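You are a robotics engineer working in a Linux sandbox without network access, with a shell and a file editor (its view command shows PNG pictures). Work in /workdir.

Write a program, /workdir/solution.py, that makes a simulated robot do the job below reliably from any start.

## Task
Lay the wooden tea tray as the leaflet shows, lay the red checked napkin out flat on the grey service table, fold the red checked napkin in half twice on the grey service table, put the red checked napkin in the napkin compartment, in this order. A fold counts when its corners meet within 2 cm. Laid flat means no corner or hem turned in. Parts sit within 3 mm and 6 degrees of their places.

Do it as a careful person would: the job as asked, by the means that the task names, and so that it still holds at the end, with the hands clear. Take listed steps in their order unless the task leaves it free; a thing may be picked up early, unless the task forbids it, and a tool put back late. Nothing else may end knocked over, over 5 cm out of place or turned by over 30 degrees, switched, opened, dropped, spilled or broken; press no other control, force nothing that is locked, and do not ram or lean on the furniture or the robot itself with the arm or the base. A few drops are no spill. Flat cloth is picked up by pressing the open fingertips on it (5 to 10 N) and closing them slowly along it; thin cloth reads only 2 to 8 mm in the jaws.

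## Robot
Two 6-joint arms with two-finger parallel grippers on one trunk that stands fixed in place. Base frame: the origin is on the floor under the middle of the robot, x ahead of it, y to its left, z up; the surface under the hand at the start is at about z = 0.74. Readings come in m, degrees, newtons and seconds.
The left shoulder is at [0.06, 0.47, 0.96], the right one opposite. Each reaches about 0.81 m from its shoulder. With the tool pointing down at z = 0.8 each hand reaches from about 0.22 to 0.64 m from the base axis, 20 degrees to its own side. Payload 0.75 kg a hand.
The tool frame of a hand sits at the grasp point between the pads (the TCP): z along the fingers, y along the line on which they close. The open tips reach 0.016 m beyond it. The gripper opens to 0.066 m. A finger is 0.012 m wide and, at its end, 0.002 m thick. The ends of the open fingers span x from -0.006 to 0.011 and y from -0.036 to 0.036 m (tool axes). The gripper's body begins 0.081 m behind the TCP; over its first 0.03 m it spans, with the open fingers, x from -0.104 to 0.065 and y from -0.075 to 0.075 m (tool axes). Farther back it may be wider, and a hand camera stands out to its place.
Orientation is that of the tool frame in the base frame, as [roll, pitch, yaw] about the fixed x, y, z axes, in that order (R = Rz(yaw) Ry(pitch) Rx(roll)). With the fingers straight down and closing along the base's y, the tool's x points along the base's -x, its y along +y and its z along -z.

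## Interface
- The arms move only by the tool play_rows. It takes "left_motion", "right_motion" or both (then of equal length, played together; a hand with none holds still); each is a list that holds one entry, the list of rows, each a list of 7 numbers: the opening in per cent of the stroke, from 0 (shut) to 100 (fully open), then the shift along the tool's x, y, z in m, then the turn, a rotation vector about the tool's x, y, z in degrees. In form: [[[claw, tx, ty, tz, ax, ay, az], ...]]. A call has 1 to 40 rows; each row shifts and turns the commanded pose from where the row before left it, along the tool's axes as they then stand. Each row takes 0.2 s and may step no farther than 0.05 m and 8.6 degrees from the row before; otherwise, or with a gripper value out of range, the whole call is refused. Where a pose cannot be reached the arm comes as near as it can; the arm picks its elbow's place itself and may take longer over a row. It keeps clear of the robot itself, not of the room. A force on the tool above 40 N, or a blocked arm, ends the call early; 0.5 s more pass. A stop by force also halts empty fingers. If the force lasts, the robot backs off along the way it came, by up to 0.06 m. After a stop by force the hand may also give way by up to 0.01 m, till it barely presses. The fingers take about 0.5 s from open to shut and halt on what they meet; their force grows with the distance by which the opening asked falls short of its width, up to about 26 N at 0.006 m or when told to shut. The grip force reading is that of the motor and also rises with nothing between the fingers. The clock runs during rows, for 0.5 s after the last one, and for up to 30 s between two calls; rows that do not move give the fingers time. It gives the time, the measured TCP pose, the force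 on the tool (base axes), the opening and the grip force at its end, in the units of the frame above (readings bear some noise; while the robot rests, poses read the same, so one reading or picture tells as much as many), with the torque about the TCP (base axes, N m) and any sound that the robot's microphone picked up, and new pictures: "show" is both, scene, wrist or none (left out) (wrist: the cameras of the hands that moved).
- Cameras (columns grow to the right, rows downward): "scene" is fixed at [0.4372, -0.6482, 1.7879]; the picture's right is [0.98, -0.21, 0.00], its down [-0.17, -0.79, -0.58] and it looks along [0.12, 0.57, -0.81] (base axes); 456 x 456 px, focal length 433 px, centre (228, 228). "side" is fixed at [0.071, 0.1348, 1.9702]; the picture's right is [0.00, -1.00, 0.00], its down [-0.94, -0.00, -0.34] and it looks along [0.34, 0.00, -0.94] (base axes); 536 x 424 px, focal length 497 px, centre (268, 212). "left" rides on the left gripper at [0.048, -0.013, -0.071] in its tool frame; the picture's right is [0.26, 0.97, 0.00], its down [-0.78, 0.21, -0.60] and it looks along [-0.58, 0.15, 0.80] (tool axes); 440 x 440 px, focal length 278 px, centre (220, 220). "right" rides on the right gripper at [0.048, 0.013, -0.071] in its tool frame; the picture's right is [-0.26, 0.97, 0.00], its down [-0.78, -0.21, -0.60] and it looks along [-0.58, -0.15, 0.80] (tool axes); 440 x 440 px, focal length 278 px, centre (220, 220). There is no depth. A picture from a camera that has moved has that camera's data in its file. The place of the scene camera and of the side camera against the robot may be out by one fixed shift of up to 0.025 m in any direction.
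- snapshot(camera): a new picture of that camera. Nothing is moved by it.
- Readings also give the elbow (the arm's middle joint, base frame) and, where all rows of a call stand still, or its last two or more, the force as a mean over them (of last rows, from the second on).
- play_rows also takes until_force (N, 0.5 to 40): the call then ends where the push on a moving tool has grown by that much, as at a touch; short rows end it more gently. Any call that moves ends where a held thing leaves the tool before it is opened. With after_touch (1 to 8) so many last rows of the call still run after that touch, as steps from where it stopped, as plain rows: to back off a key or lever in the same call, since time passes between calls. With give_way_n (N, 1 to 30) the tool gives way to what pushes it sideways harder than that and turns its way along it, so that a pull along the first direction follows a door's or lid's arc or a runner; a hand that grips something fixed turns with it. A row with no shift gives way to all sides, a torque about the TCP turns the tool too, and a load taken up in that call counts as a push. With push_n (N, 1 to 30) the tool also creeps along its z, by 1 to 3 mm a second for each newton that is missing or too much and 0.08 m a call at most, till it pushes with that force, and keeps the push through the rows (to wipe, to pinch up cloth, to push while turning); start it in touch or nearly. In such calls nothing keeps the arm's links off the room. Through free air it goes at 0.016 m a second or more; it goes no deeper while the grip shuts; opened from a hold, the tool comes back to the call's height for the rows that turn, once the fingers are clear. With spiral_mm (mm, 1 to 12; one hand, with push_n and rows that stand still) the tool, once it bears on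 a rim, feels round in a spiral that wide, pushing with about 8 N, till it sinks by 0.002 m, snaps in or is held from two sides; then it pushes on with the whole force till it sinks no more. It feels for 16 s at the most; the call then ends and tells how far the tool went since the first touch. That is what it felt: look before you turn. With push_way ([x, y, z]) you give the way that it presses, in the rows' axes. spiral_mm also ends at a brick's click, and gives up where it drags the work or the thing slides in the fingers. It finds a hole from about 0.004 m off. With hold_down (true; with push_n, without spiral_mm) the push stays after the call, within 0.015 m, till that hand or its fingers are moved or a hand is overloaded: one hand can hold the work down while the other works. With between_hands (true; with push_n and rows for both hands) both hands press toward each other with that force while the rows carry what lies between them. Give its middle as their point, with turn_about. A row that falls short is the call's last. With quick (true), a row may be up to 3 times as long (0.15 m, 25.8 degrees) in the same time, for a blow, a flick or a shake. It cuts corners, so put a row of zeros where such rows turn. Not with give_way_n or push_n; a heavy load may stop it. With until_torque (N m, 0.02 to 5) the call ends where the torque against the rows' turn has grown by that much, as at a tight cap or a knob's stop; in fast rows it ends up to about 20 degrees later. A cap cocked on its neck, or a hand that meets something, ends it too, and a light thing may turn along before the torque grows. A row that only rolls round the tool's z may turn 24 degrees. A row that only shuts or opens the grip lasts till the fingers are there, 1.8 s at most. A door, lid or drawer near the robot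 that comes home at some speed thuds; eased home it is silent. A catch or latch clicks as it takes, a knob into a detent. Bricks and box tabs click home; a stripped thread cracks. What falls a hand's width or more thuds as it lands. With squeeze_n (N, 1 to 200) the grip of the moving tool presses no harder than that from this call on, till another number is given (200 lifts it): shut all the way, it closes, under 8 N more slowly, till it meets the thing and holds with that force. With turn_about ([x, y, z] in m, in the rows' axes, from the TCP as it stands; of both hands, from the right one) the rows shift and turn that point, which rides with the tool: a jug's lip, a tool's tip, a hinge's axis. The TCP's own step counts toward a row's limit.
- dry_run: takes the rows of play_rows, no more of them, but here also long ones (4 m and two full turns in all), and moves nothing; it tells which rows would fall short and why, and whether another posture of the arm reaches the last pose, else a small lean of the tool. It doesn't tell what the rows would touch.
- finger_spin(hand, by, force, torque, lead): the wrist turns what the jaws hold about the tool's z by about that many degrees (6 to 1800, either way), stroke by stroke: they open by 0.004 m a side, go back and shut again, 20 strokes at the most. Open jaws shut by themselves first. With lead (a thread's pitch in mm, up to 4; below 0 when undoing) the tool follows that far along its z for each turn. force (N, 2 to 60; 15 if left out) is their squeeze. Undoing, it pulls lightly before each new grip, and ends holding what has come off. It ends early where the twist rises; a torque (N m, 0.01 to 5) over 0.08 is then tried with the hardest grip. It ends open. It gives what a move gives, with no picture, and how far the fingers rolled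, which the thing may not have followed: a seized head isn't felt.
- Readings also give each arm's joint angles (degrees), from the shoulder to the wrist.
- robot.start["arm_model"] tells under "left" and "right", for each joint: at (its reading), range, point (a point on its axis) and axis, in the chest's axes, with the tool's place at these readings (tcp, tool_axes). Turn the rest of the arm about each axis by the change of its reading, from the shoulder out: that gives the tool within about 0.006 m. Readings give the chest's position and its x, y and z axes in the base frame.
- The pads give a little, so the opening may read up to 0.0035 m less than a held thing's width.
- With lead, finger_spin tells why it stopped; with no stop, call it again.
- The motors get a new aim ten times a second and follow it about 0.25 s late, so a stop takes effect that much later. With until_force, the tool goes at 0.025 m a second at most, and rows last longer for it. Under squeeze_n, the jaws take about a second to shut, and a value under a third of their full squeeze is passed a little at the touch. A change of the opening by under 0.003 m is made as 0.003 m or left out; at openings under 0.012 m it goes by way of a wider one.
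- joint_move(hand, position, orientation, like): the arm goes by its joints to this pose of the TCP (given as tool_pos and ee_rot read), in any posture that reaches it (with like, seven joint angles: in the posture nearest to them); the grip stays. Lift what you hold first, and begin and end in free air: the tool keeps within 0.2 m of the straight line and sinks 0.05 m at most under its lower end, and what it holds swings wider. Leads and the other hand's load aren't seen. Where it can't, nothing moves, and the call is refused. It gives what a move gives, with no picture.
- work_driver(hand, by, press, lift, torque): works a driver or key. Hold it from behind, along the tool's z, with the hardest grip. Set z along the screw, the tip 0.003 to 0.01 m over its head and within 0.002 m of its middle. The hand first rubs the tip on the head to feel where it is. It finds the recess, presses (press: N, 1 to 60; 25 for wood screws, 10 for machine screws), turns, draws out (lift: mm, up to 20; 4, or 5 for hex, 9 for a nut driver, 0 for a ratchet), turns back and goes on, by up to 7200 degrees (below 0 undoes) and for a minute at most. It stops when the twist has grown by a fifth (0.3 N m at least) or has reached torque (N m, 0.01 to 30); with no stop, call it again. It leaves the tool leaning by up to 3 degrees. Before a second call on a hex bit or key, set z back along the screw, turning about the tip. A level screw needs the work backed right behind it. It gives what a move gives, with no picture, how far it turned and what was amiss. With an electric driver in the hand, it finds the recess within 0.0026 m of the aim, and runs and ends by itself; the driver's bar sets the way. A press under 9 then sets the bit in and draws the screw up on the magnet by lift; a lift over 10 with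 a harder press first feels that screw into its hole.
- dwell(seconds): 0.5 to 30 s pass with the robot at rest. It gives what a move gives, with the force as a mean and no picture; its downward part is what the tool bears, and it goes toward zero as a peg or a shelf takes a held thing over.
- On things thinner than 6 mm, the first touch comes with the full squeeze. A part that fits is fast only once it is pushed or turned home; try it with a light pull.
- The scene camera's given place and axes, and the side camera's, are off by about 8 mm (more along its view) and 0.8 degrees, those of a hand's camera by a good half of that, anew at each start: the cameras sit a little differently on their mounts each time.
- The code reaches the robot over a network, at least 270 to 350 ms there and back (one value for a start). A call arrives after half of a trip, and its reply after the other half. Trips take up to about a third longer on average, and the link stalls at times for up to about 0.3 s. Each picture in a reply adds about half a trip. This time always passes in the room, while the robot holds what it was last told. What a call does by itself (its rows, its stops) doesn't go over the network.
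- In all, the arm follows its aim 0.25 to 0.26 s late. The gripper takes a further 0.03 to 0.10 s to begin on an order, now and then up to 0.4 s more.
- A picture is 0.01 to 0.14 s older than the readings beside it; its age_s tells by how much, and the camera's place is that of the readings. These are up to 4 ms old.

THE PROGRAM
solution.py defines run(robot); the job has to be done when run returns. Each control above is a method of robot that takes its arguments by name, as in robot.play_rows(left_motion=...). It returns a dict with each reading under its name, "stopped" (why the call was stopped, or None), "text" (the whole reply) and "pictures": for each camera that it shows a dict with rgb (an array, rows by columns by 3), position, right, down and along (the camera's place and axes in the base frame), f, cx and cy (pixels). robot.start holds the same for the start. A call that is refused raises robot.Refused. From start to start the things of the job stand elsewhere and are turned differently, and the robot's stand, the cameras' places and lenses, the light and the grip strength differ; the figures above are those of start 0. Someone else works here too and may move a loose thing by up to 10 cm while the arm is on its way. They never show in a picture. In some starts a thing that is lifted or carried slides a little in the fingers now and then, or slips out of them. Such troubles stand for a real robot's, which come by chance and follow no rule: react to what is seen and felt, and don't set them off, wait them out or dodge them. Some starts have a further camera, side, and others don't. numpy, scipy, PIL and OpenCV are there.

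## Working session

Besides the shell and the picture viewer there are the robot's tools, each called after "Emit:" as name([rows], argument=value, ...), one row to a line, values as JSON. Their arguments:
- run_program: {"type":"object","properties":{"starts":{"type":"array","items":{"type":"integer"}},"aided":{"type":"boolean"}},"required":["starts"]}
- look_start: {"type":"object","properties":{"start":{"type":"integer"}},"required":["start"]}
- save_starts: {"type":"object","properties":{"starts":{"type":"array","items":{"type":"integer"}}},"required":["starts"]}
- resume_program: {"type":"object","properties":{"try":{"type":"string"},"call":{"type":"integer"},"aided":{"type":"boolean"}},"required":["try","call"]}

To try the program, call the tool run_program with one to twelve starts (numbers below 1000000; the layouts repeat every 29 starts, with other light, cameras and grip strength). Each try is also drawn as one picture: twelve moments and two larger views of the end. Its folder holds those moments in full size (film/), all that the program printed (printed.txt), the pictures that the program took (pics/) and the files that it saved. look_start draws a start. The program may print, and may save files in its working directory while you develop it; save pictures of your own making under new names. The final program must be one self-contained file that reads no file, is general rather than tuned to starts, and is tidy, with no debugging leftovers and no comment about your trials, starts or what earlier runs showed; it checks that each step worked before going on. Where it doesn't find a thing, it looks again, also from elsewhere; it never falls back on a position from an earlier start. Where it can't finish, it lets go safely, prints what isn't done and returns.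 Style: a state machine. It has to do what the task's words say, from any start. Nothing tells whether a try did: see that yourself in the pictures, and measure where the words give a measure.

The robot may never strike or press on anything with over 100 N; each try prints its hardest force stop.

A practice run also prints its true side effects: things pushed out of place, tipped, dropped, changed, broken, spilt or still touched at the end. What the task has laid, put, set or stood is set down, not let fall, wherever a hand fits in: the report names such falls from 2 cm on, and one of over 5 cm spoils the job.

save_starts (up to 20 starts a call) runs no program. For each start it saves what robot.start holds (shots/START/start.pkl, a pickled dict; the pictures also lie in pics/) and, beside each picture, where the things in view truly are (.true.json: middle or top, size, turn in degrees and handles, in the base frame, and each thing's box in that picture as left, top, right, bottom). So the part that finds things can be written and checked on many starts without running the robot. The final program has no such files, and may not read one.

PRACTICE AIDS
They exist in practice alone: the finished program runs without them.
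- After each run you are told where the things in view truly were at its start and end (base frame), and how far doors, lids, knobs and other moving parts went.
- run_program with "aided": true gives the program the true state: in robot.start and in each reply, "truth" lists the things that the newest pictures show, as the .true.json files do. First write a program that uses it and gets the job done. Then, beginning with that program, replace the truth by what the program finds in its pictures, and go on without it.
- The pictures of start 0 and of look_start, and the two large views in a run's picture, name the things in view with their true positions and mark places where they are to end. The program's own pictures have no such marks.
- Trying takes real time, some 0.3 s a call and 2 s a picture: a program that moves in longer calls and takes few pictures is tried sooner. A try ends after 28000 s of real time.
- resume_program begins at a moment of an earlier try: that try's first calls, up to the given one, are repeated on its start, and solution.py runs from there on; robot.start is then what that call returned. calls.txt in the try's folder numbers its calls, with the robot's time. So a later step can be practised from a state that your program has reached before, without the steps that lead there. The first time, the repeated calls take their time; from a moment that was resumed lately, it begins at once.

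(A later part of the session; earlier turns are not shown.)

```bash
cd /workdir/dev; cat src/f_napkin.py src/g_folding.py; cat xn.py xo.py
```

```text
# ---------------------------------------------------------------- seeing the napkin

NAPKIN_SIDE = 0.322


def disc(radius):
    size = 2 * int(round(radius)) + 1
    return cv2.getStructuringElement(cv2.MORPH_ELLIPSE, (size, size))


def largest_patch(mask):
    labels, count = ndimage.label(mask)
    if count == 0:
        return mask.astype(bool)
    return labels == 1 + np.argmax(np.bincount(labels.ravel())[1:])


def red_and_pale(view, plan, clear):
    """Two maps over a plan, each 1 at its threshold: the napkin's red checks, and its pale stripes and hem."""
    smooth = np.log(cv2.GaussianBlur(view.rgb.astype(np.float32), (0, 0), 0.8) + 4)
    pixels = view.project(plan.points)
    colour = np.dstack([sample(smooth[..., k], pixels) for k in range(3)])
    r, g, b = np.moveaxis(colour, 2, 0)
    rough = ((r - g) - 1.5 * np.maximum(g - b, 0) > 0.3) & clear
    gap = plan.cell * ndimage.distance_transform_edt(~(rough | ((r - b > 0.35) & clear)))
    around = (gap > 0.015) & (gap < 0.05) & clear
    table = np.median(colour[around], 0) if around.any() else np.full(3, np.median(g))
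    r, g, b = np.moveaxis(colour - table, 2, 0)
    return ((r - g) - 2 * np.maximum(g - b, 0)) / 0.35, (r + (r - g) - 2 * np.maximum(g - b - 0.1, 0)) / 0.35


class Cloth:
    """The napkin's footprint on a level plane round a point, put together from one or more pictures."""

    def __init__(self, views, near, span=0.36, z=TABLE_Z + 0.001):
        self.plan = plan = Plan(near[:2] - span, near[:2] + span, 0.0015, z)
        weight, red, pale = 1e-6, 0.0, 0.0
        for view in views:
            sight, clear = plan.points - view.camera.p, plan.laid(view, view.clear) > 0.99
            share = clear * (-sight[..., 2] / np.sum(sight ** 2, -1) ** 1.5) ** 2
            maps = np.clip(red_and_pale(view, plan, clear), -1, 2)
            weight, red, pale = weight + share, red + share * maps[0], pale + share * maps[1]
        self.seen, self.red, self.pale = weight > 1e-3, red / weight, pale / weight
        checks = cv2.morphologyEx((self.red > 1).astype(np.uint8), cv2.MORPH_OPEN, disc(1))
        core = largest_patch(cv2.morphologyEx(checks, cv2.MORPH_CLOSE, disc(7)))
        border = (ndimage.distance_transform_edt(~core) < 0.02 / plan.cell) & (self.pale > 1)
        whole = cv2.morphologyEx((core | border).astype(np.uint8), cv2.MORPH_CLOSE, disc(2))
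        self.mask = ndimage.binary_fill_holes(largest_patch(cv2.morphologyEx(whole, cv2.MORPH_OPEN, disc(2))))
        self.area = self.mask.sum() * plan.cell ** 2
        if self.area < 0.001:
            raise Trouble("the napkin is not in sight")
        contour = max(cv2.findContours(self.mask.astype(np.uint8), cv2.RETR_EXTERNAL, cv2.CHAIN_APPROX_NONE)[0], key=len)
        self.rim = plan.at(contour[:, 0, ::-1])
        self.centre = plan.points[self.mask].mean(0)
        self.yaw = wrap(cv2.minAreaRect(self.rim[:, :2].astype(np.float32))[2], 90)
        self.corners = np.array([self.corner(self.yaw + diagonal) for diagonal in (45, 135, 225, 315)])

    def corner(self, diagonal):
        """Where the two stretches of the rim meet that run up to its farthest point along a bearing."""
        tip = self.rim[np.argmax(self.rim @ heading(diagonal))]
        away = self.rim - tip
        distance, side = np.linalg.norm(away, axis=1), away @ heading(diagonal + 90)
        normals, offsets = [], []
        for sign in (1, -1):
            points = self.rim[(distance > 0.008) & (distance < 0.05) & (sign * side > 0), :2]
            if len(points) < 5:
                return tip
            normal = np.linalg.svd(points - points.mean(0), full_matrices=False)[2][1]
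            normals.append(normal)
            offsets.append(normal @ points.mean(0))
        crossing = at_height(np.linalg.lstsq(np.array(normals), np.array(offsets), rcond=None)[0], tip[2])
        return crossing if norm(crossing - tip) < 0.01 else tip

    def edge(self, start, way, breadth=0.025):
        """How far the cloth reaches from a point along a direction, and how wide a red strip runs along it there.

        The strip is the lower of two layers, showing beyond the pale hem of the upper one.
        """
        steps = np.arange(-0.08, 0.4, 0.0005)
        across = np.linspace(-breadth, breadth, 21)[:, None, None] * np.cross(UP, way)
        cells = self.plan.cells(start + steps[:, None] * way + across)[..., ::-1]
        inside = sample(self.mask.astype(np.float32), cells) > 0.5
        lines, last = np.arange(len(cells)), np.max(np.arange(len(steps)) * inside, 1)
        beyond = cells[lines, np.minimum(last + 10, len(steps) - 1)]
        lines = lines[(last > 50) & (sample(self.seen.astype(np.float32), beyond) > 0.99)]
        if len(lines) < 4:
            raise Trouble("an edge of the napkin is hidden")
        inward = np.median(sample(self.red, cells[lines[:, None], last[lines, None] - np.arange(6, 50)]), 0)
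        hem = inward < 0.6 * np.maximum.accumulate(np.maximum(inward, 1.5))
        return float(np.median(steps[last[lines]])), 0.0005 * (6 + np.argmax(np.r_[hem, True]))


# ---------------------------------------------------------------- handling the napkin

def facing(forward, lean):
    """Tool axes with the camera behind, the fingers leaning forward, and the jaws closing across that."""
    return spin(forward) @ turn([0, -lean, 0]) @ DOWN


def toe(axes):
    """The point between the finger ends that meets the table first, in the tool frame."""
    return TIP - [0.005 * np.clip(axes[2, 0] / 0.1, -1, 1), 0, 0]


def standing_on(point, axes):
    return Pose(point - axes @ toe(axes), axes)


@dataclass
class Span:
    """Both hands on one line over the table, the left one ahead along its bearing, the jaws closing across it."""
    centre: np.ndarray
    bearing: float
    length: float
    leans: tuple
    cameras_inward: tuple = (False, False)

    def outward(self, hand):
        return heading(self.bearing) * (1 if hand == "left" else -1)

    def end(self, hand, height=0.0):
        return at_height(self.centre + self.length / 2 * self.outward(hand), TABLE_Z + height)

    def through(self, left, right):
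        return replace(self, centre=(left + right) / 2, bearing=bearing(left - right), length=norm(level(left - right)))

    def upright(self, hand, height=0.0):
        """A hand's pose at its end of the line, with both fingertips equally high."""
        index, outward = HANDS.index(hand), self.outward(hand)
        lean = self.leans[index]
        return standing_on(self.end(hand, height), facing(bearing(outward), -lean) if self.cameras_inward[index]
                           else facing(bearing(-outward), lean))

    def pose(self, hand, height):
        """The same, rolled about the line no more than the hand's reach demands."""
        upright = self.upright(hand, height)
        rolled = (upright.turned(turn(roll * self.outward(hand)), self.end(hand, height))
                  for roll in sorted(range(-55, 56), key=abs))
        return next((pose for pose in rolled if within_reach(hand, pose)), upright)

    def poses(self, height):
        return {hand: self.pose(hand, height) for hand in HANDS}


def press_down(rig, goals, opening, push):
    """Sets the open fingertips on the cloth, both of a hand equally; gives the options that keep them pressed."""
    rig.settle({hand: goal.raised(0.014) for hand, goal in goals.items()}, within=0.0015, tries=2)
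    paths = {}
    for hand, goal in goals.items():
        outward = unit(level(goal.p - SHOULDERS[hand]))
        braced = goal.turned(turn(0.8 * np.cross(UP, outward)), goal(TIP))
        paths[hand] = [goal.raised(0.006), braced.shifted(-0.003 * outward - 0.004 * UP)]
    rig.follow(paths, step=0.005, rest=1)
    pressed = {"push_n": push, "push_way": unit(sum(-goal.R[2] for goal in goals.values())).tolist()}
    rig.grip(goals, opening, 3, **pressed)
    level_fingers(rig, goals, pressed)
    return pressed


def level_fingers(rig, goals, pressed):
    """Rocks the pressed hands until the line between the fingertips slopes as in the goal poses."""
    for _ in range(2):
        errors = {hand: turn_vector(goals[hand].R @ rig[hand].pose.R.T) @ unit(np.cross(goals[hand].R[:, 1], UP))
                  for hand in goals}
        if max(map(abs, errors.values())) < 0.25:
            return
        rows = {}
        for hand, error in errors.items():
            axes, claw = rig[hand].pose.R, 100 * rig[hand].claw / FULL_OPENING
            roll = axes.T @ unit(np.cross(axes[:, 1], UP)) * (error + 0.2 * np.sign(error)) * (abs(error) >= 0.25)
            rows[hand] = [[claw, *(TIP - turn(roll) @ TIP), *roll]] + 2 * [[claw] + 6 * [0]]
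        rig.play(rows, **pressed)


def gather(rig, hands, pressed, pinned=None):
    """Shuts the pressed fingers slowly; with `pinned`, the finger on that side stays where it is."""
    rows = {}
    for hand in hands:
        widths = np.r_[np.linspace(rig[hand].claw, 0.0125, 9), 0.004, 0.004]
        toward = np.zeros(3) if pinned is None else rig[hand].pose.R.T @ pinned
        rows[hand] = [[100 * after / FULL_OPENING * (after > 0.01), *toward * (before - after) / 2, 0, 0, 0]
                      for before, after in zip(widths, widths[1:])]
        rig[hand].direction[1] = -1
    rig.play(rows, **pressed)


def look_at_edges(rig, span, opening):
    """Hovers low over both ends of a span; gives for each the cloth's edge and the breadth of its bare lower layer."""
    rig.follow({hand: [span.pose(hand, 0.12), span.pose(hand, 0.055)] for hand in HANDS}, opening, rest=1, show=True)
    found, views = {}, dict(rig.views)
    for hand in HANDS:
        end, outward, pictures = span.end(hand), span.outward(hand), [views[hand]]
        for aside in (0.025, -0.025, None):
            try:
                reach, strip = Cloth(pictures, end, 0.1).edge(end, outward, 0.018)
                break
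            except Trouble:
                if aside is None:
                    raise
                rig.go(hand, span.pose(hand, 0.08).shifted(aside * outward), rest=1, show=True)
                pictures.append(rig.views[hand])
        found[hand] = end + reach * outward, strip
    return found


def lay_down(rig, span, way, travel):
    """Draws the hanging napkin along the table until the hands arrive at the span, and lets go of it."""
    stations = [replace(span, centre=span.centre - share * travel * way).poses(height)
                for share, height in ((1, 0.152), (0.67, 0.125), (0.42, 0.085), (0.17, 0.035), (0, 0.012))]
    rig.follow({hand: [stations[0][hand]] for hand in HANDS}, step=0.02, rest=2)
    rig.follow({hand: [station[hand] for station in stations[1:]] for hand in HANDS}, step=0.02, rest=1)
    held = {hand: rig[hand].opening for hand in HANDS}
    rig.grip(HANDS, 0.022, 1)
    rig.follow({hand: [stations[-1][hand].shifted(ahead * way + up * UP)
                       for ahead, up in ((0.012, 0.006), (0.03, 0.025), (0.02, 0.13))] for hand in HANDS}, step=0.012)
    return held
"""napkin experiments: lift and lay twice, then hang from the middle"""
from lib import *
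import os,sys,glob,pickle,re
np.set_printoptions(precision=3,suppress=True,linewidth=200)
MOCK=os.getcwd()=='/tmp/mock'
def start_no():
    m=re.search(r'start(\d+)',os.getcwd()); return int(m.group(1)) if m else int(sys.argv[1])
SPH=np.array([[0,y,-.095,.024] for y in(-.052,-.026,0,.026,.052)]+[[-.045,0,-.105,.025],[-.078,0,-.1,.03],[.048,0,-.078,.022],[0,0,-.135,.035],[0,0,-.17,.03],[0,0,-.2,.035],[0,.025,-.055,.022],[0,-.025,-.055,.022],[0,0,-.02,.02]])
def balls(h,P):
    j=joints_of(h,P); el=SHOULDERS[h]+UPPER_ARM*(spin(j[0])@turn([0,-j[1],0]))[:,0]; w=P([0,0,-.2])
    return np.r_[P(SPH[:,:3]),w+np.linspace(.15,1,7)[:,None]*(el-w)],np.r_[SPH[:,3],[.035]*7]
def clearance(K):
    (a,ra),(b,rb)=balls('left',K['left']),balls('right',K['right']); return (np.linalg.norm(a[:,None]-b,axis=2)-ra[:,None]-rb).min()
def plat(P):
    c,r=hand_balls(P,0.0); d=np.hypot(np.maximum(c[:,0]-PLATFORM_FRONT,0),np.maximum(c[:,2]-PLATFORM_TOP,0)); return (d-r).min()
def fine(h,P): return within_reach(h,P) and joints_of(h,P)[2]>33 and joints_of(h,P)[4]>22 and plat(P)>.010
def tilted(h,point,R):
    ax=np.cross(unit(level(point-SHOULDERS[h])),UP)
    for t in sorted(range(-60,61),key=abs):
        Q=turn(ax*t)@R; P=Pose(point-Q@TIP,Q)
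        if within_reach(h,P): return P
    print('  NO TILT',h,point); return Pose(point-R@TIP,R)
def mm(v): return ','.join(str(int(round(x*1000))) for x in v)
class X:
    def __init__(s,robot): s.r=robot; s.rig=Rig(robot)
    def calib(s):
        for f in sorted(glob.glob(f'/workdir/runs/*_start{start_no()}/log.pkl'))[::-1]:
            try: n=[e['notes'] for e in pickle.load(open(f,'rb')) if isinstance(e,dict) and 'cal' in e.get('notes',{})][-1]
            except Exception: continue
            for h in HANDS: a=s.rig[h]; a.offsets,a.shift,p,R=n['cal'][h]; a.mount=Pose(p,R)
            s.tray=Pose(*n['tray']); s.r.note(cal=n['cal'],tray=n['tray']); break
        else: raise Trouble('no calibration')
        s.edge=s.tray.p[0]-.208
    def N(s): return s.r.truth['red checked napkin']
    def C(s): return np.array(s.N()['own_corners'])
    def say(s,tag,u=None,cam='scene'):
        s.r.tag=tag
        if cam: s.r.snapshot(camera=cam)
        C=s.C(); d=np.linalg.norm(C[:,None]-C,axis=2); R=spin(90-u if u is not None else 0); P=C@R.T
        print('%-9s 0-3 %-7s 1-2 %-7s'%(tag,mm((P[0]-P[3])[:2]),mm((P[1]-P[2])[:2])),*(['2-3 %-7s max %d'%(mm((P[2]-P[3])[:2]),round(d.max()*1000))] if d[0,1]<.2 else []),'z',mm(C[:,2]-.74),'top',round(s.N()['top_z']*1000-740),'open',s.N()['lies_open'],'w',*[round(s.rig[h].opening*1e4) for h in HANDS],'t%.0f'%s.r.last['time'])
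    def run(s,K,tag,**kw):
        s.r.tag=tag; st=s.rig.follow({h:[k[h] for k in K] for h in K[0]},**kw); c=min(map(clearance,K)) if len(K[0])>1 else 1
        t=[l for l in s.r.log[-1]['text'].split('\n') if 'short by' in l]
        if st or c<.011 or t: print('  !',tag,round(c*1000),(st or '')[:80],[x[:10]+x[55:120] for x in t])
    def see(s,tag,c,sep=.36,z=.25):
        s.run([Span(np.array([*c,0]),90,sep,(0,0)).poses(z)],tag,opening=FULL_OPENING,rest=1,show=True,step=.04); V=list(s.rig.views.values())
        return None if MOCK else Cloth(V,np.array([*c,0]))
    def edges(s,span,w):
        if MOCK: return {h:(span.end(h)+.01*span.outward(h),.016) for h in HANDS}
        return look_at_edges(s.rig,span,w)
    def grab(s,span,w,push=6):
        rig=s.rig; G={h:span.upright(h) for h in HANDS}
        pressed=press_down(rig,G,w,push); land={h:rig[h].pose(toe(G[h].R))-span.end(h) for h in HANDS}; gather(rig,HANDS,pressed); R=spin(90-span.bearing)
        new=span.through(*[rig[h].pose(toe(G[h].R)) for h in HANDS])
        s.run([new.poses(.03)],s.r.tag,opening=0,step=.008,rest=1)
        print('  grab land',*[mm(R@land[h]) for h in HANDS],'shut',*[mm((R@(new.end(h)-span.end(h)))[:2]) for h in HANDS],'w',*[round(rig[h].opening*1e4) for h in HANDS],'len',round(new.length*1000))
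        if min(rig[h].opening for h in HANDS)<.0007: raise Trouble('no pinch')
        return new
    def rolled(s,span,h,z,want):
        P=span.upright(h,z); ax=heading(span.bearing)
        for r in sorted(range(-60,61),key=lambda r:abs(r-want)):
            Q=P.turned(turn(r*ax),span.end(h,z))
            if within_reach(h,Q): return Q
        print('  NOREACH',h,span.centre,z); return P
    def lay(s,end,way,prof,roll=0,tag='lay'):
        sg=np.sign(np.cross(heading(end.bearing),-UP)@-way)
        K=[{h:s.rolled(replace(end,centre=end.centre-d*way),h,z,sg*roll*min(1,i)) for h in HANDS} for i,(d,z) in enumerate(prof)]
        s.run([{h:K[0][h].raised(.012) for h in HANDS},K[0]],tag,step=.025,rest=1)
        if tag.endswith('!'): s.say('hang',end.bearing)
        s.run(K[1:],tag,step=.02,rest=1); return K[-1]
    def relift(s,end,way,back=.10):
        s.run([replace(end,centre=end.centre-f*back*way).poses(z) for f,z in((.3,.08),(1,.175))],'relift',step=.03)
    def release(s,P,way):
        s.rig.grip(P,.022,1); s.run([{h:P[h].shifted(a*way+u*UP) for h in P} for a,u in((.012,.006),(.03,.025),(.02,.13))],s.r.tag,step=.015)
    def fold1(s,shift,prof,x=.455,y=.06):
        s.see('start',(.42,.05)); C=s.C()[[1,2,0,3]]
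        span=Span(None,0,0,(8,8)).through(C[2:].mean(0),C[:2].mean(0)); span.length-=.03; span.centre=span.centre-shift*heading(span.bearing-90)
        s.r.tag='pinch'; E=s.edges(span,.045); span=s.grab(span.through(*[E[h][0]-.012*span.outward(h) for h in HANDS]),.045)
        end=replace(span,centre=np.array([x,y,0]),bearing=90,leans=(10,20)); way=heading(0)
        s.run([replace(span,leans=(12,18)).poses(.17)],'F1 up',step=.025)
        s.release(s.lay(end,way,prof,tag='F1'),way); cl=s.see('F1 done',(x-.06,y)); s.say('F1 done'); return cl
    def leaning(s,span):
        for a,b in sorted(product(range(-20,21,2),range(8,45,2)),key=lambda l:(l[0]-4)**2+l[1]**2):
            t=replace(span,leans=(a,b)); K=[{h:t.upright(h,z) for h in HANDS} for z in(0,.055)]
            if all(fine(h,k[h]) for k in K for h in HANDS) and clearance(K[0])>.014: return t
        print('  NOLEANS'); return replace(span,leans=(-9,32))
    def fold2(s,w,far,lays,push=6,heel=.5):
        C=s.C() if not MOCK else np.array([[.295,.22,.74],[.295,-.10,.74],[.295,-.10,.74],[.295,.22,.74]])
        A,B=C[[0,3]].mean(0) if norm(C[0]-C[3])<.014 else C[0]-[0,.002,0],C[[1,2]].mean(0); e=unit(np.cross(level(A-B),UP)); mid=(A+B)/2
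        span=s.leaning(Span(None,0,0,(0,20),(True,False)).through(mid+.15*e,mid+.0*e))
        s.run([{'left':span.pose('left',.16).shifted(np.array([.02,.08,0])),'right':span.pose('right',.16).shifted(np.array([0,-.06,0]))}],'pinch2',opening=w,step=.04)
        E=s.edges(span,w); strip=E['right'][1]
        span=s.leaning(span.through(E['left'][0]-far*e,E['right'][0]+np.clip(heel*strip,.005,.009)*e))
        print('  F2 near',mm([(E['right'][0]-mid)@e]),'strip',mm([strip]),'far',mm([(E['left'][0]-mid)@e]),'leans',span.leans,'b %.1f'%span.bearing)
        span=s.grab(span,w,push); way=heading(180); end=replace(span,centre=np.array([max(.28,s.edge+.025),-.012,0]),bearing=90)
        top=end.centre-.24*way
        s.run([span.poses(.18)]+[replace(span,centre=span.centre+f*(level(top-span.centre)),bearing=span.bearing+f*(90-span.bearing)).poses(.18) for f in(.25,.5,.75)],'F2 up',step=.025)
        for k,(prof,roll,tension) in enumerate(lays):
            if k: s.relift(end,way)
            P=s.lay(replace(end,length=end.length+tension),way,prof,roll,'F2'+'!'*(k==0)); s.say('F2 lay%d'%k)
        s.release(P,way); s.run([{'left':P['left'].shifted(np.array([0,.12,.2])),'right':P['right'].shifted(np.array([0,-.05,.2]))}],'F2 off',step=.04)
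        cl=s.see('F2 done',(end.centre[0]+.1,0),.32,.2); s.say('F2 done'); return cl
    def middle(s,cl):
        if MOCK: return np.array([.28,.065,.74]),heading(-45)
        c=cl.corners[np.argmax((cl.corners-s.C().mean(0))@unit(level(cl.centre-s.C().mean(0))))]; return c,unit(level(s.C().mean(0)-c))
    def take(s,cl,mode):
        rig=s.rig; h='right'; tip,n=s.middle(cl); s.r.tag='take'
        if mode=='scoop':
            pin,w,drop=.035,.049,.003; inner=at_height(tip+pin*n,TABLE_Z+.002); f=min((bearing(n)+90,bearing(n)-90),key=lambda a:abs(wrap(a-60)))
            make=lambda l:standing_on(inner-w/2*n,facing(f,l)).turned(turn(-np.degrees(drop/w)*np.cross(UP,n)),inner)
        else:
            pin,w=.022,.044; f=min((bearing(n),bearing(n)+180),key=lambda a:abs(wrap(a-70))); make=lambda l:standing_on(at_height(tip+pin*n,TABLE_Z+.002),facing(f,l))
        l=next((l for l in range(6,45) if all(fine(h,P) for P in(make(l),make(l).raised(.04),make(l).shifted(.03*n)))),30); G=make(l)
        rig.travel(h,G.raised(.04),opening=w,rest=1,show=True); pressed=press_down(rig,{h:G},w,7); gather(rig,[h],pressed,n if mode=='scoop' else None); w0=rig[h].opening
        p=at_height(rig[h].pose(TIP),TABLE_Z); R=facing(f,l); reach=norm(level(s.C().mean(0)-p)) if not MOCK else .2
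        s.run([{h:tilted(h,p+.03*UP,R)}],'take',opening=0,step=.01,rest=1,show=True); print('  take',mode,'lean',l,'w',round(w0*1e4),round(rig[h].opening*1e4),'reach',round(reach*1000))
        if rig[h].opening<.0007: raise Trouble('no hold')
        s.run([{h:tilted(h,p+d*n+z*UP,R)} for d,z in((.03,.11),(.09,.18),(.15,.225))],'hoist',step=.03,rest=1); return n,R,pin
    def hang_lay(s,held,middle,b,travel,tag):
        n,R,pin=held; h='right'; way=heading(b); R=spin(wrap(b-bearing(n),180))@R; E=at_height(middle-pin*way,TABLE_Z); L=.228-pin; up=middle[2]-TABLE_Z
        K=[{h:tilted(h,E-d*way+(z+up)*UP,R)} for d,z in((travel,L+.035),(travel,L+.008),(travel-.04,L-.008),(.65*L,.75*L),(.38*L,.51*L),(.15*L,.24*L),(0,.016))]
        s.run(K[:1],tag,step=.03,rest=2); s.say('hang',b+90); s.run(K[1:],tag,step=.02,rest=1); s.say(tag+' low',b+90)
        s.rig.grip([h],.022,2); s.run([{h:K[-1][h].shifted(pin*a*way+z*UP)} for a,z in((.7,.022),(.7,.12))],tag,step=.012)
"""napkin experiments: second fold laid toward the tray, carried by the spine"""
from xn import *
Y=np.array([0,1.,0]); EX=np.array([1.,0,0])
class X2(X):
    def close(s,G,pressed,to,shift={}):
        rig=s.rig; rows={}
        for h in G:
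            widths=np.r_[np.linspace(rig[h].claw,max(to[h],.0125),8 if rig[h].claw>.03 else 3),2*[max(to[h],.004)]]; d=rig[h].pose.R.T@shift.get(h,0*UP)
            rows[h]=[[100*b/FULL_OPENING*(b>.01),*d*(a-b)/2,0,0,0] for a,b in zip(widths,widths[1:])]; rig[h].direction[1]=-1
        return rig.play(rows,**pressed)
    def land(s,G,w,push,across,tol=.0025):
        rig=s.rig; A=dict(G); log=[]
        for k in range(2):
            pressed=press_down(rig,A,w,push); err={h:(rig[h].pose(toe(G[h].R))-G[h](toe(G[h].R)))@across for h in G}; log.append(mm(err.values()))
            if max(map(abs,err.values()))<tol or k: break
            A={h:A[h].shifted(-.7*err[h]*across) for h in G}; rig.follow({h:[rig[h].pose.raised(.014)] for h in G},step=.01)
        return pressed,log
    def fold1(s,left,comb,x,y):
        rig=s.rig; s.see('start',(.42,.05)); C=s.C()[[1,2,0,3]]; w=.045
        span=Span(None,0,0,(left[1],8)).through(C[2:].mean(0),C[:2].mean(0)); span.length-=.03
        s.r.tag='pinch'; E=s.edges(span,w); span=span.through(E['left'][0]-left[0]*span.outward('left'),E['right'][0]-.012*span.outward('right'))
        G={h:span.upright(h) for h in HANDS}; pressed,log=s.land(G,w,6,heading(span.bearing-90)); s.close(G,pressed,dict(left=0,right=0))
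        span=span.through(*[rig[h].pose(toe(G[h].R)) for h in HANDS]); s.run([span.poses(.03)],'pinch',opening=0,step=.008,rest=1)
        print('  F1 land',*log,'w',*[round(rig[h].opening*1e4) for h in HANDS])
        if min(rig[h].opening for h in HANDS)<.0007: raise Trouble('no pinch')
        end=replace(span,centre=np.array([x,y,0]),bearing=90,leans=(left[1]+2,20)); way=EX
        s.run([replace(span,leans=(left[1]+4,18)).poses(.17)],'F1 up',step=.025)
        P=s.lay(end,way,((.26,.165),(.21,.145),(.16,.128),(.10,.09),(.04,.037),(0,.012)),tag='F1'); s.say('F1 low')
        if comb: rig.grip(P,.022,1); s.run([{h:P[h].shifted(a*way+u*UP) for h in P} for a,u in((.004,-.004),(comb,-.004),(comb+.006,.02),(.02,.13))],'F1',step=.008)
        else: s.release(P,way)
        cl=s.see('F1 done',(x-.06,y)); s.say('F1 done'); return cl
    def fold2(s,w,far,deeper,lays,aim=-.001,push=6):
        rig=s.rig; C=s.C() if not MOCK else np.array([[.295,.22,.74],[.295,-.10,.74],[.295,-.10,.74],[.295,.22,.74]])
        A,B=C[[0,3]].mean(0) if norm(C[0]-C[3])<.014 else C[0]-[0,.002,0],C[[1,2]].mean(0); n=unit(level(A-B)); e=np.cross(n,UP); mid=(A+B)/2+aim*n
        span=s.leaning(Span(None,0,0,(0,20),(True,False)).through(mid+.15*e-.001*n,mid+.0*e))
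        s.run([{'left':span.pose('left',.16).shifted(np.array([.02,.08,0])),'right':span.pose('right',.16).shifted(np.array([0,-.06,0]))}],'pinch2',opening=w,step=.04)
        E=s.edges(span,w); strip=E['right'][1]; heel=E['right'][0]+np.clip(.45*strip,.005,.009)*e; deeper=deeper and deeper+strip-(heel-E['right'][0])@e
        span=s.leaning(span.through(E['left'][0]-far*e,heel+deeper*e)); first=span.through(span.end('left'),heel)
        G={h:first.upright(h) for h in HANDS}; pressed,log=s.land(G,w,push,n); s.r.snapshot(camera='right'); s.r.snapshot(camera='left')
        s.close(G,pressed,dict(left=0,right=.014 if deeper else 0))
        if deeper:
            h='right'; s.r.snapshot(camera=h); P=rig[h].pose; T=Pose(at_height(P.p+deeper*e,G[h].p[2]),G[h].R)
            rig.go(h,Pose(at_height(P.p,G[h].p[2]+.006),G[h].R),T.raised(.006),T.raised(-.003),opening=.019,step=.006,rest=1); rig.grip([h],.019,2,**pressed); s.r.snapshot(camera=h); s.close([h],pressed,{h:0})
        new=span.through(*[rig[h].pose(toe(G[h].R)) for h in HANDS]); off=[mm([(new.end(h)-span.end(h))@n,(new.end(h)-span.end(h))@e]) for h in HANDS]; span=new
        s.run([span.poses(.03)],'pinch2',opening=0,step=.008,rest=1)
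        print('  F2 strip',mm([strip]),'leans',span.leans,'land',*log,'shut',*off,'w',*[round(rig[h].opening*1e4) for h in HANDS],'len',mm([span.length]))
        if min(rig[h].opening for h in HANDS)<.0007: raise Trouble('no pinch')
        way=-Y; end=replace(span,centre=np.array([span.centre[0],-.015,0]),bearing=0)
        s.run([span.poses(.18)],'F2 up',step=.025); prof=((.215,.158),(.17,.138),(.13,.118),(.085,.08),(.035,.035),(0,.012))
        for k,(roll,drift) in enumerate(lays):
            if k: s.relift(end,way)
            K=[{h:s.rolled(replace(end,centre=end.centre-d*(way+drift*EX)),h,z,roll*(h=='right')) for h in HANDS} for d,z in prof]
            s.run([{h:K[0][h].raised(.012) for h in HANDS},K[0]],'F2',step=.025,rest=1)
            if k==0: s.say('hang',180)
            s.run(K[1:],'F2',step=.02,rest=1); s.say('F2 lay%d'%k,180)
        P=K[-1]; s.release(P,way); s.run([{'left':P['left'].shifted(np.array([0,.2,.2])),'right':P['right'].shifted(np.array([0,-.1,.2]))}],'F2 off',step=.04)
        cl=s.see('F2 done',(end.centre[0],.06),.32,.2); s.say('F2 done',180); return cl
    def carry(s,cl,pin,drop=.002,push=7,z=.045,out=.009):
        rig=s.rig; h='right'; s.r.tag='take'; box=s.tray(COMPARTMENT)
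        n=heading(cl.yaw+90) if not MOCK else Y; c=cl.centre if not MOCK else np.array([.37,.06,.74]); edge=c-n*(cl.edge(c,-n,.015)[0] if not MOCK else .08); f=bearing(n)-90
        w=pin+out; inner=at_height(edge+pin*n,TABLE_Z+.003); make=lambda l:standing_on(inner-w/2*n,facing(f,l)).turned(turn(-np.degrees(drop/w)*np.cross(UP,n)),inner)
        l=next((l for l in range(0,45,2) if all(fine(h,P) for P in(make(l),make(l).raised(.04),make(l).shifted(.02*n)))),30); G=make(l)
        rig.travel(h,G.raised(.05),opening=w,rest=1,show=True); pressed,log=s.land({h:G},w,push,n,1); s.r.snapshot(camera=h); s.close([h],pressed,{h:0},{h:n}); w0=rig[h].opening; s.say('C shut',180)
        p=at_height(rig[h].pose(TIP),TABLE_Z); R=facing(f,l); R0=facing(0,l); one=lambda q,z,R=R0:{h:tilted(h,at_height(q,TABLE_Z+z),R)}
        s.run([one(p-.008*n,.03,R)],'take',opening=0,step=.008,rest=1,show=True); print('  take lean',l,log,'w',round(w0*1e4),round(rig[h].opening*1e4)); s.say('C lift',180)
        if rig[h].opening<.0007: raise Trouble('no hold')
        E=box-(.088-pin)*Y; s.run([one(box+.17*Y,z),one(box+.07*Y,z),one(box-.02*Y,z-.005),one(E,.018)],'carry',step=.02,rest=1); s.say('C low',180)
        P=one(E,.018)[h]; rig.grip([h],.022,2); s.run([{h:P.shifted(-pin*.7*Y).raised(u)} for u in(.022,.12)],'carry',step=.012)
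        s.r.tag='C done'; rig.travel(h,viewpoint(rig[h],box,.28,0,0),opening=FULL_OPENING,rest=1,show=True); rig.park(h); s.say('C done',180); print('  in box',mm((s.N()['centre']-box)[:2]))
```

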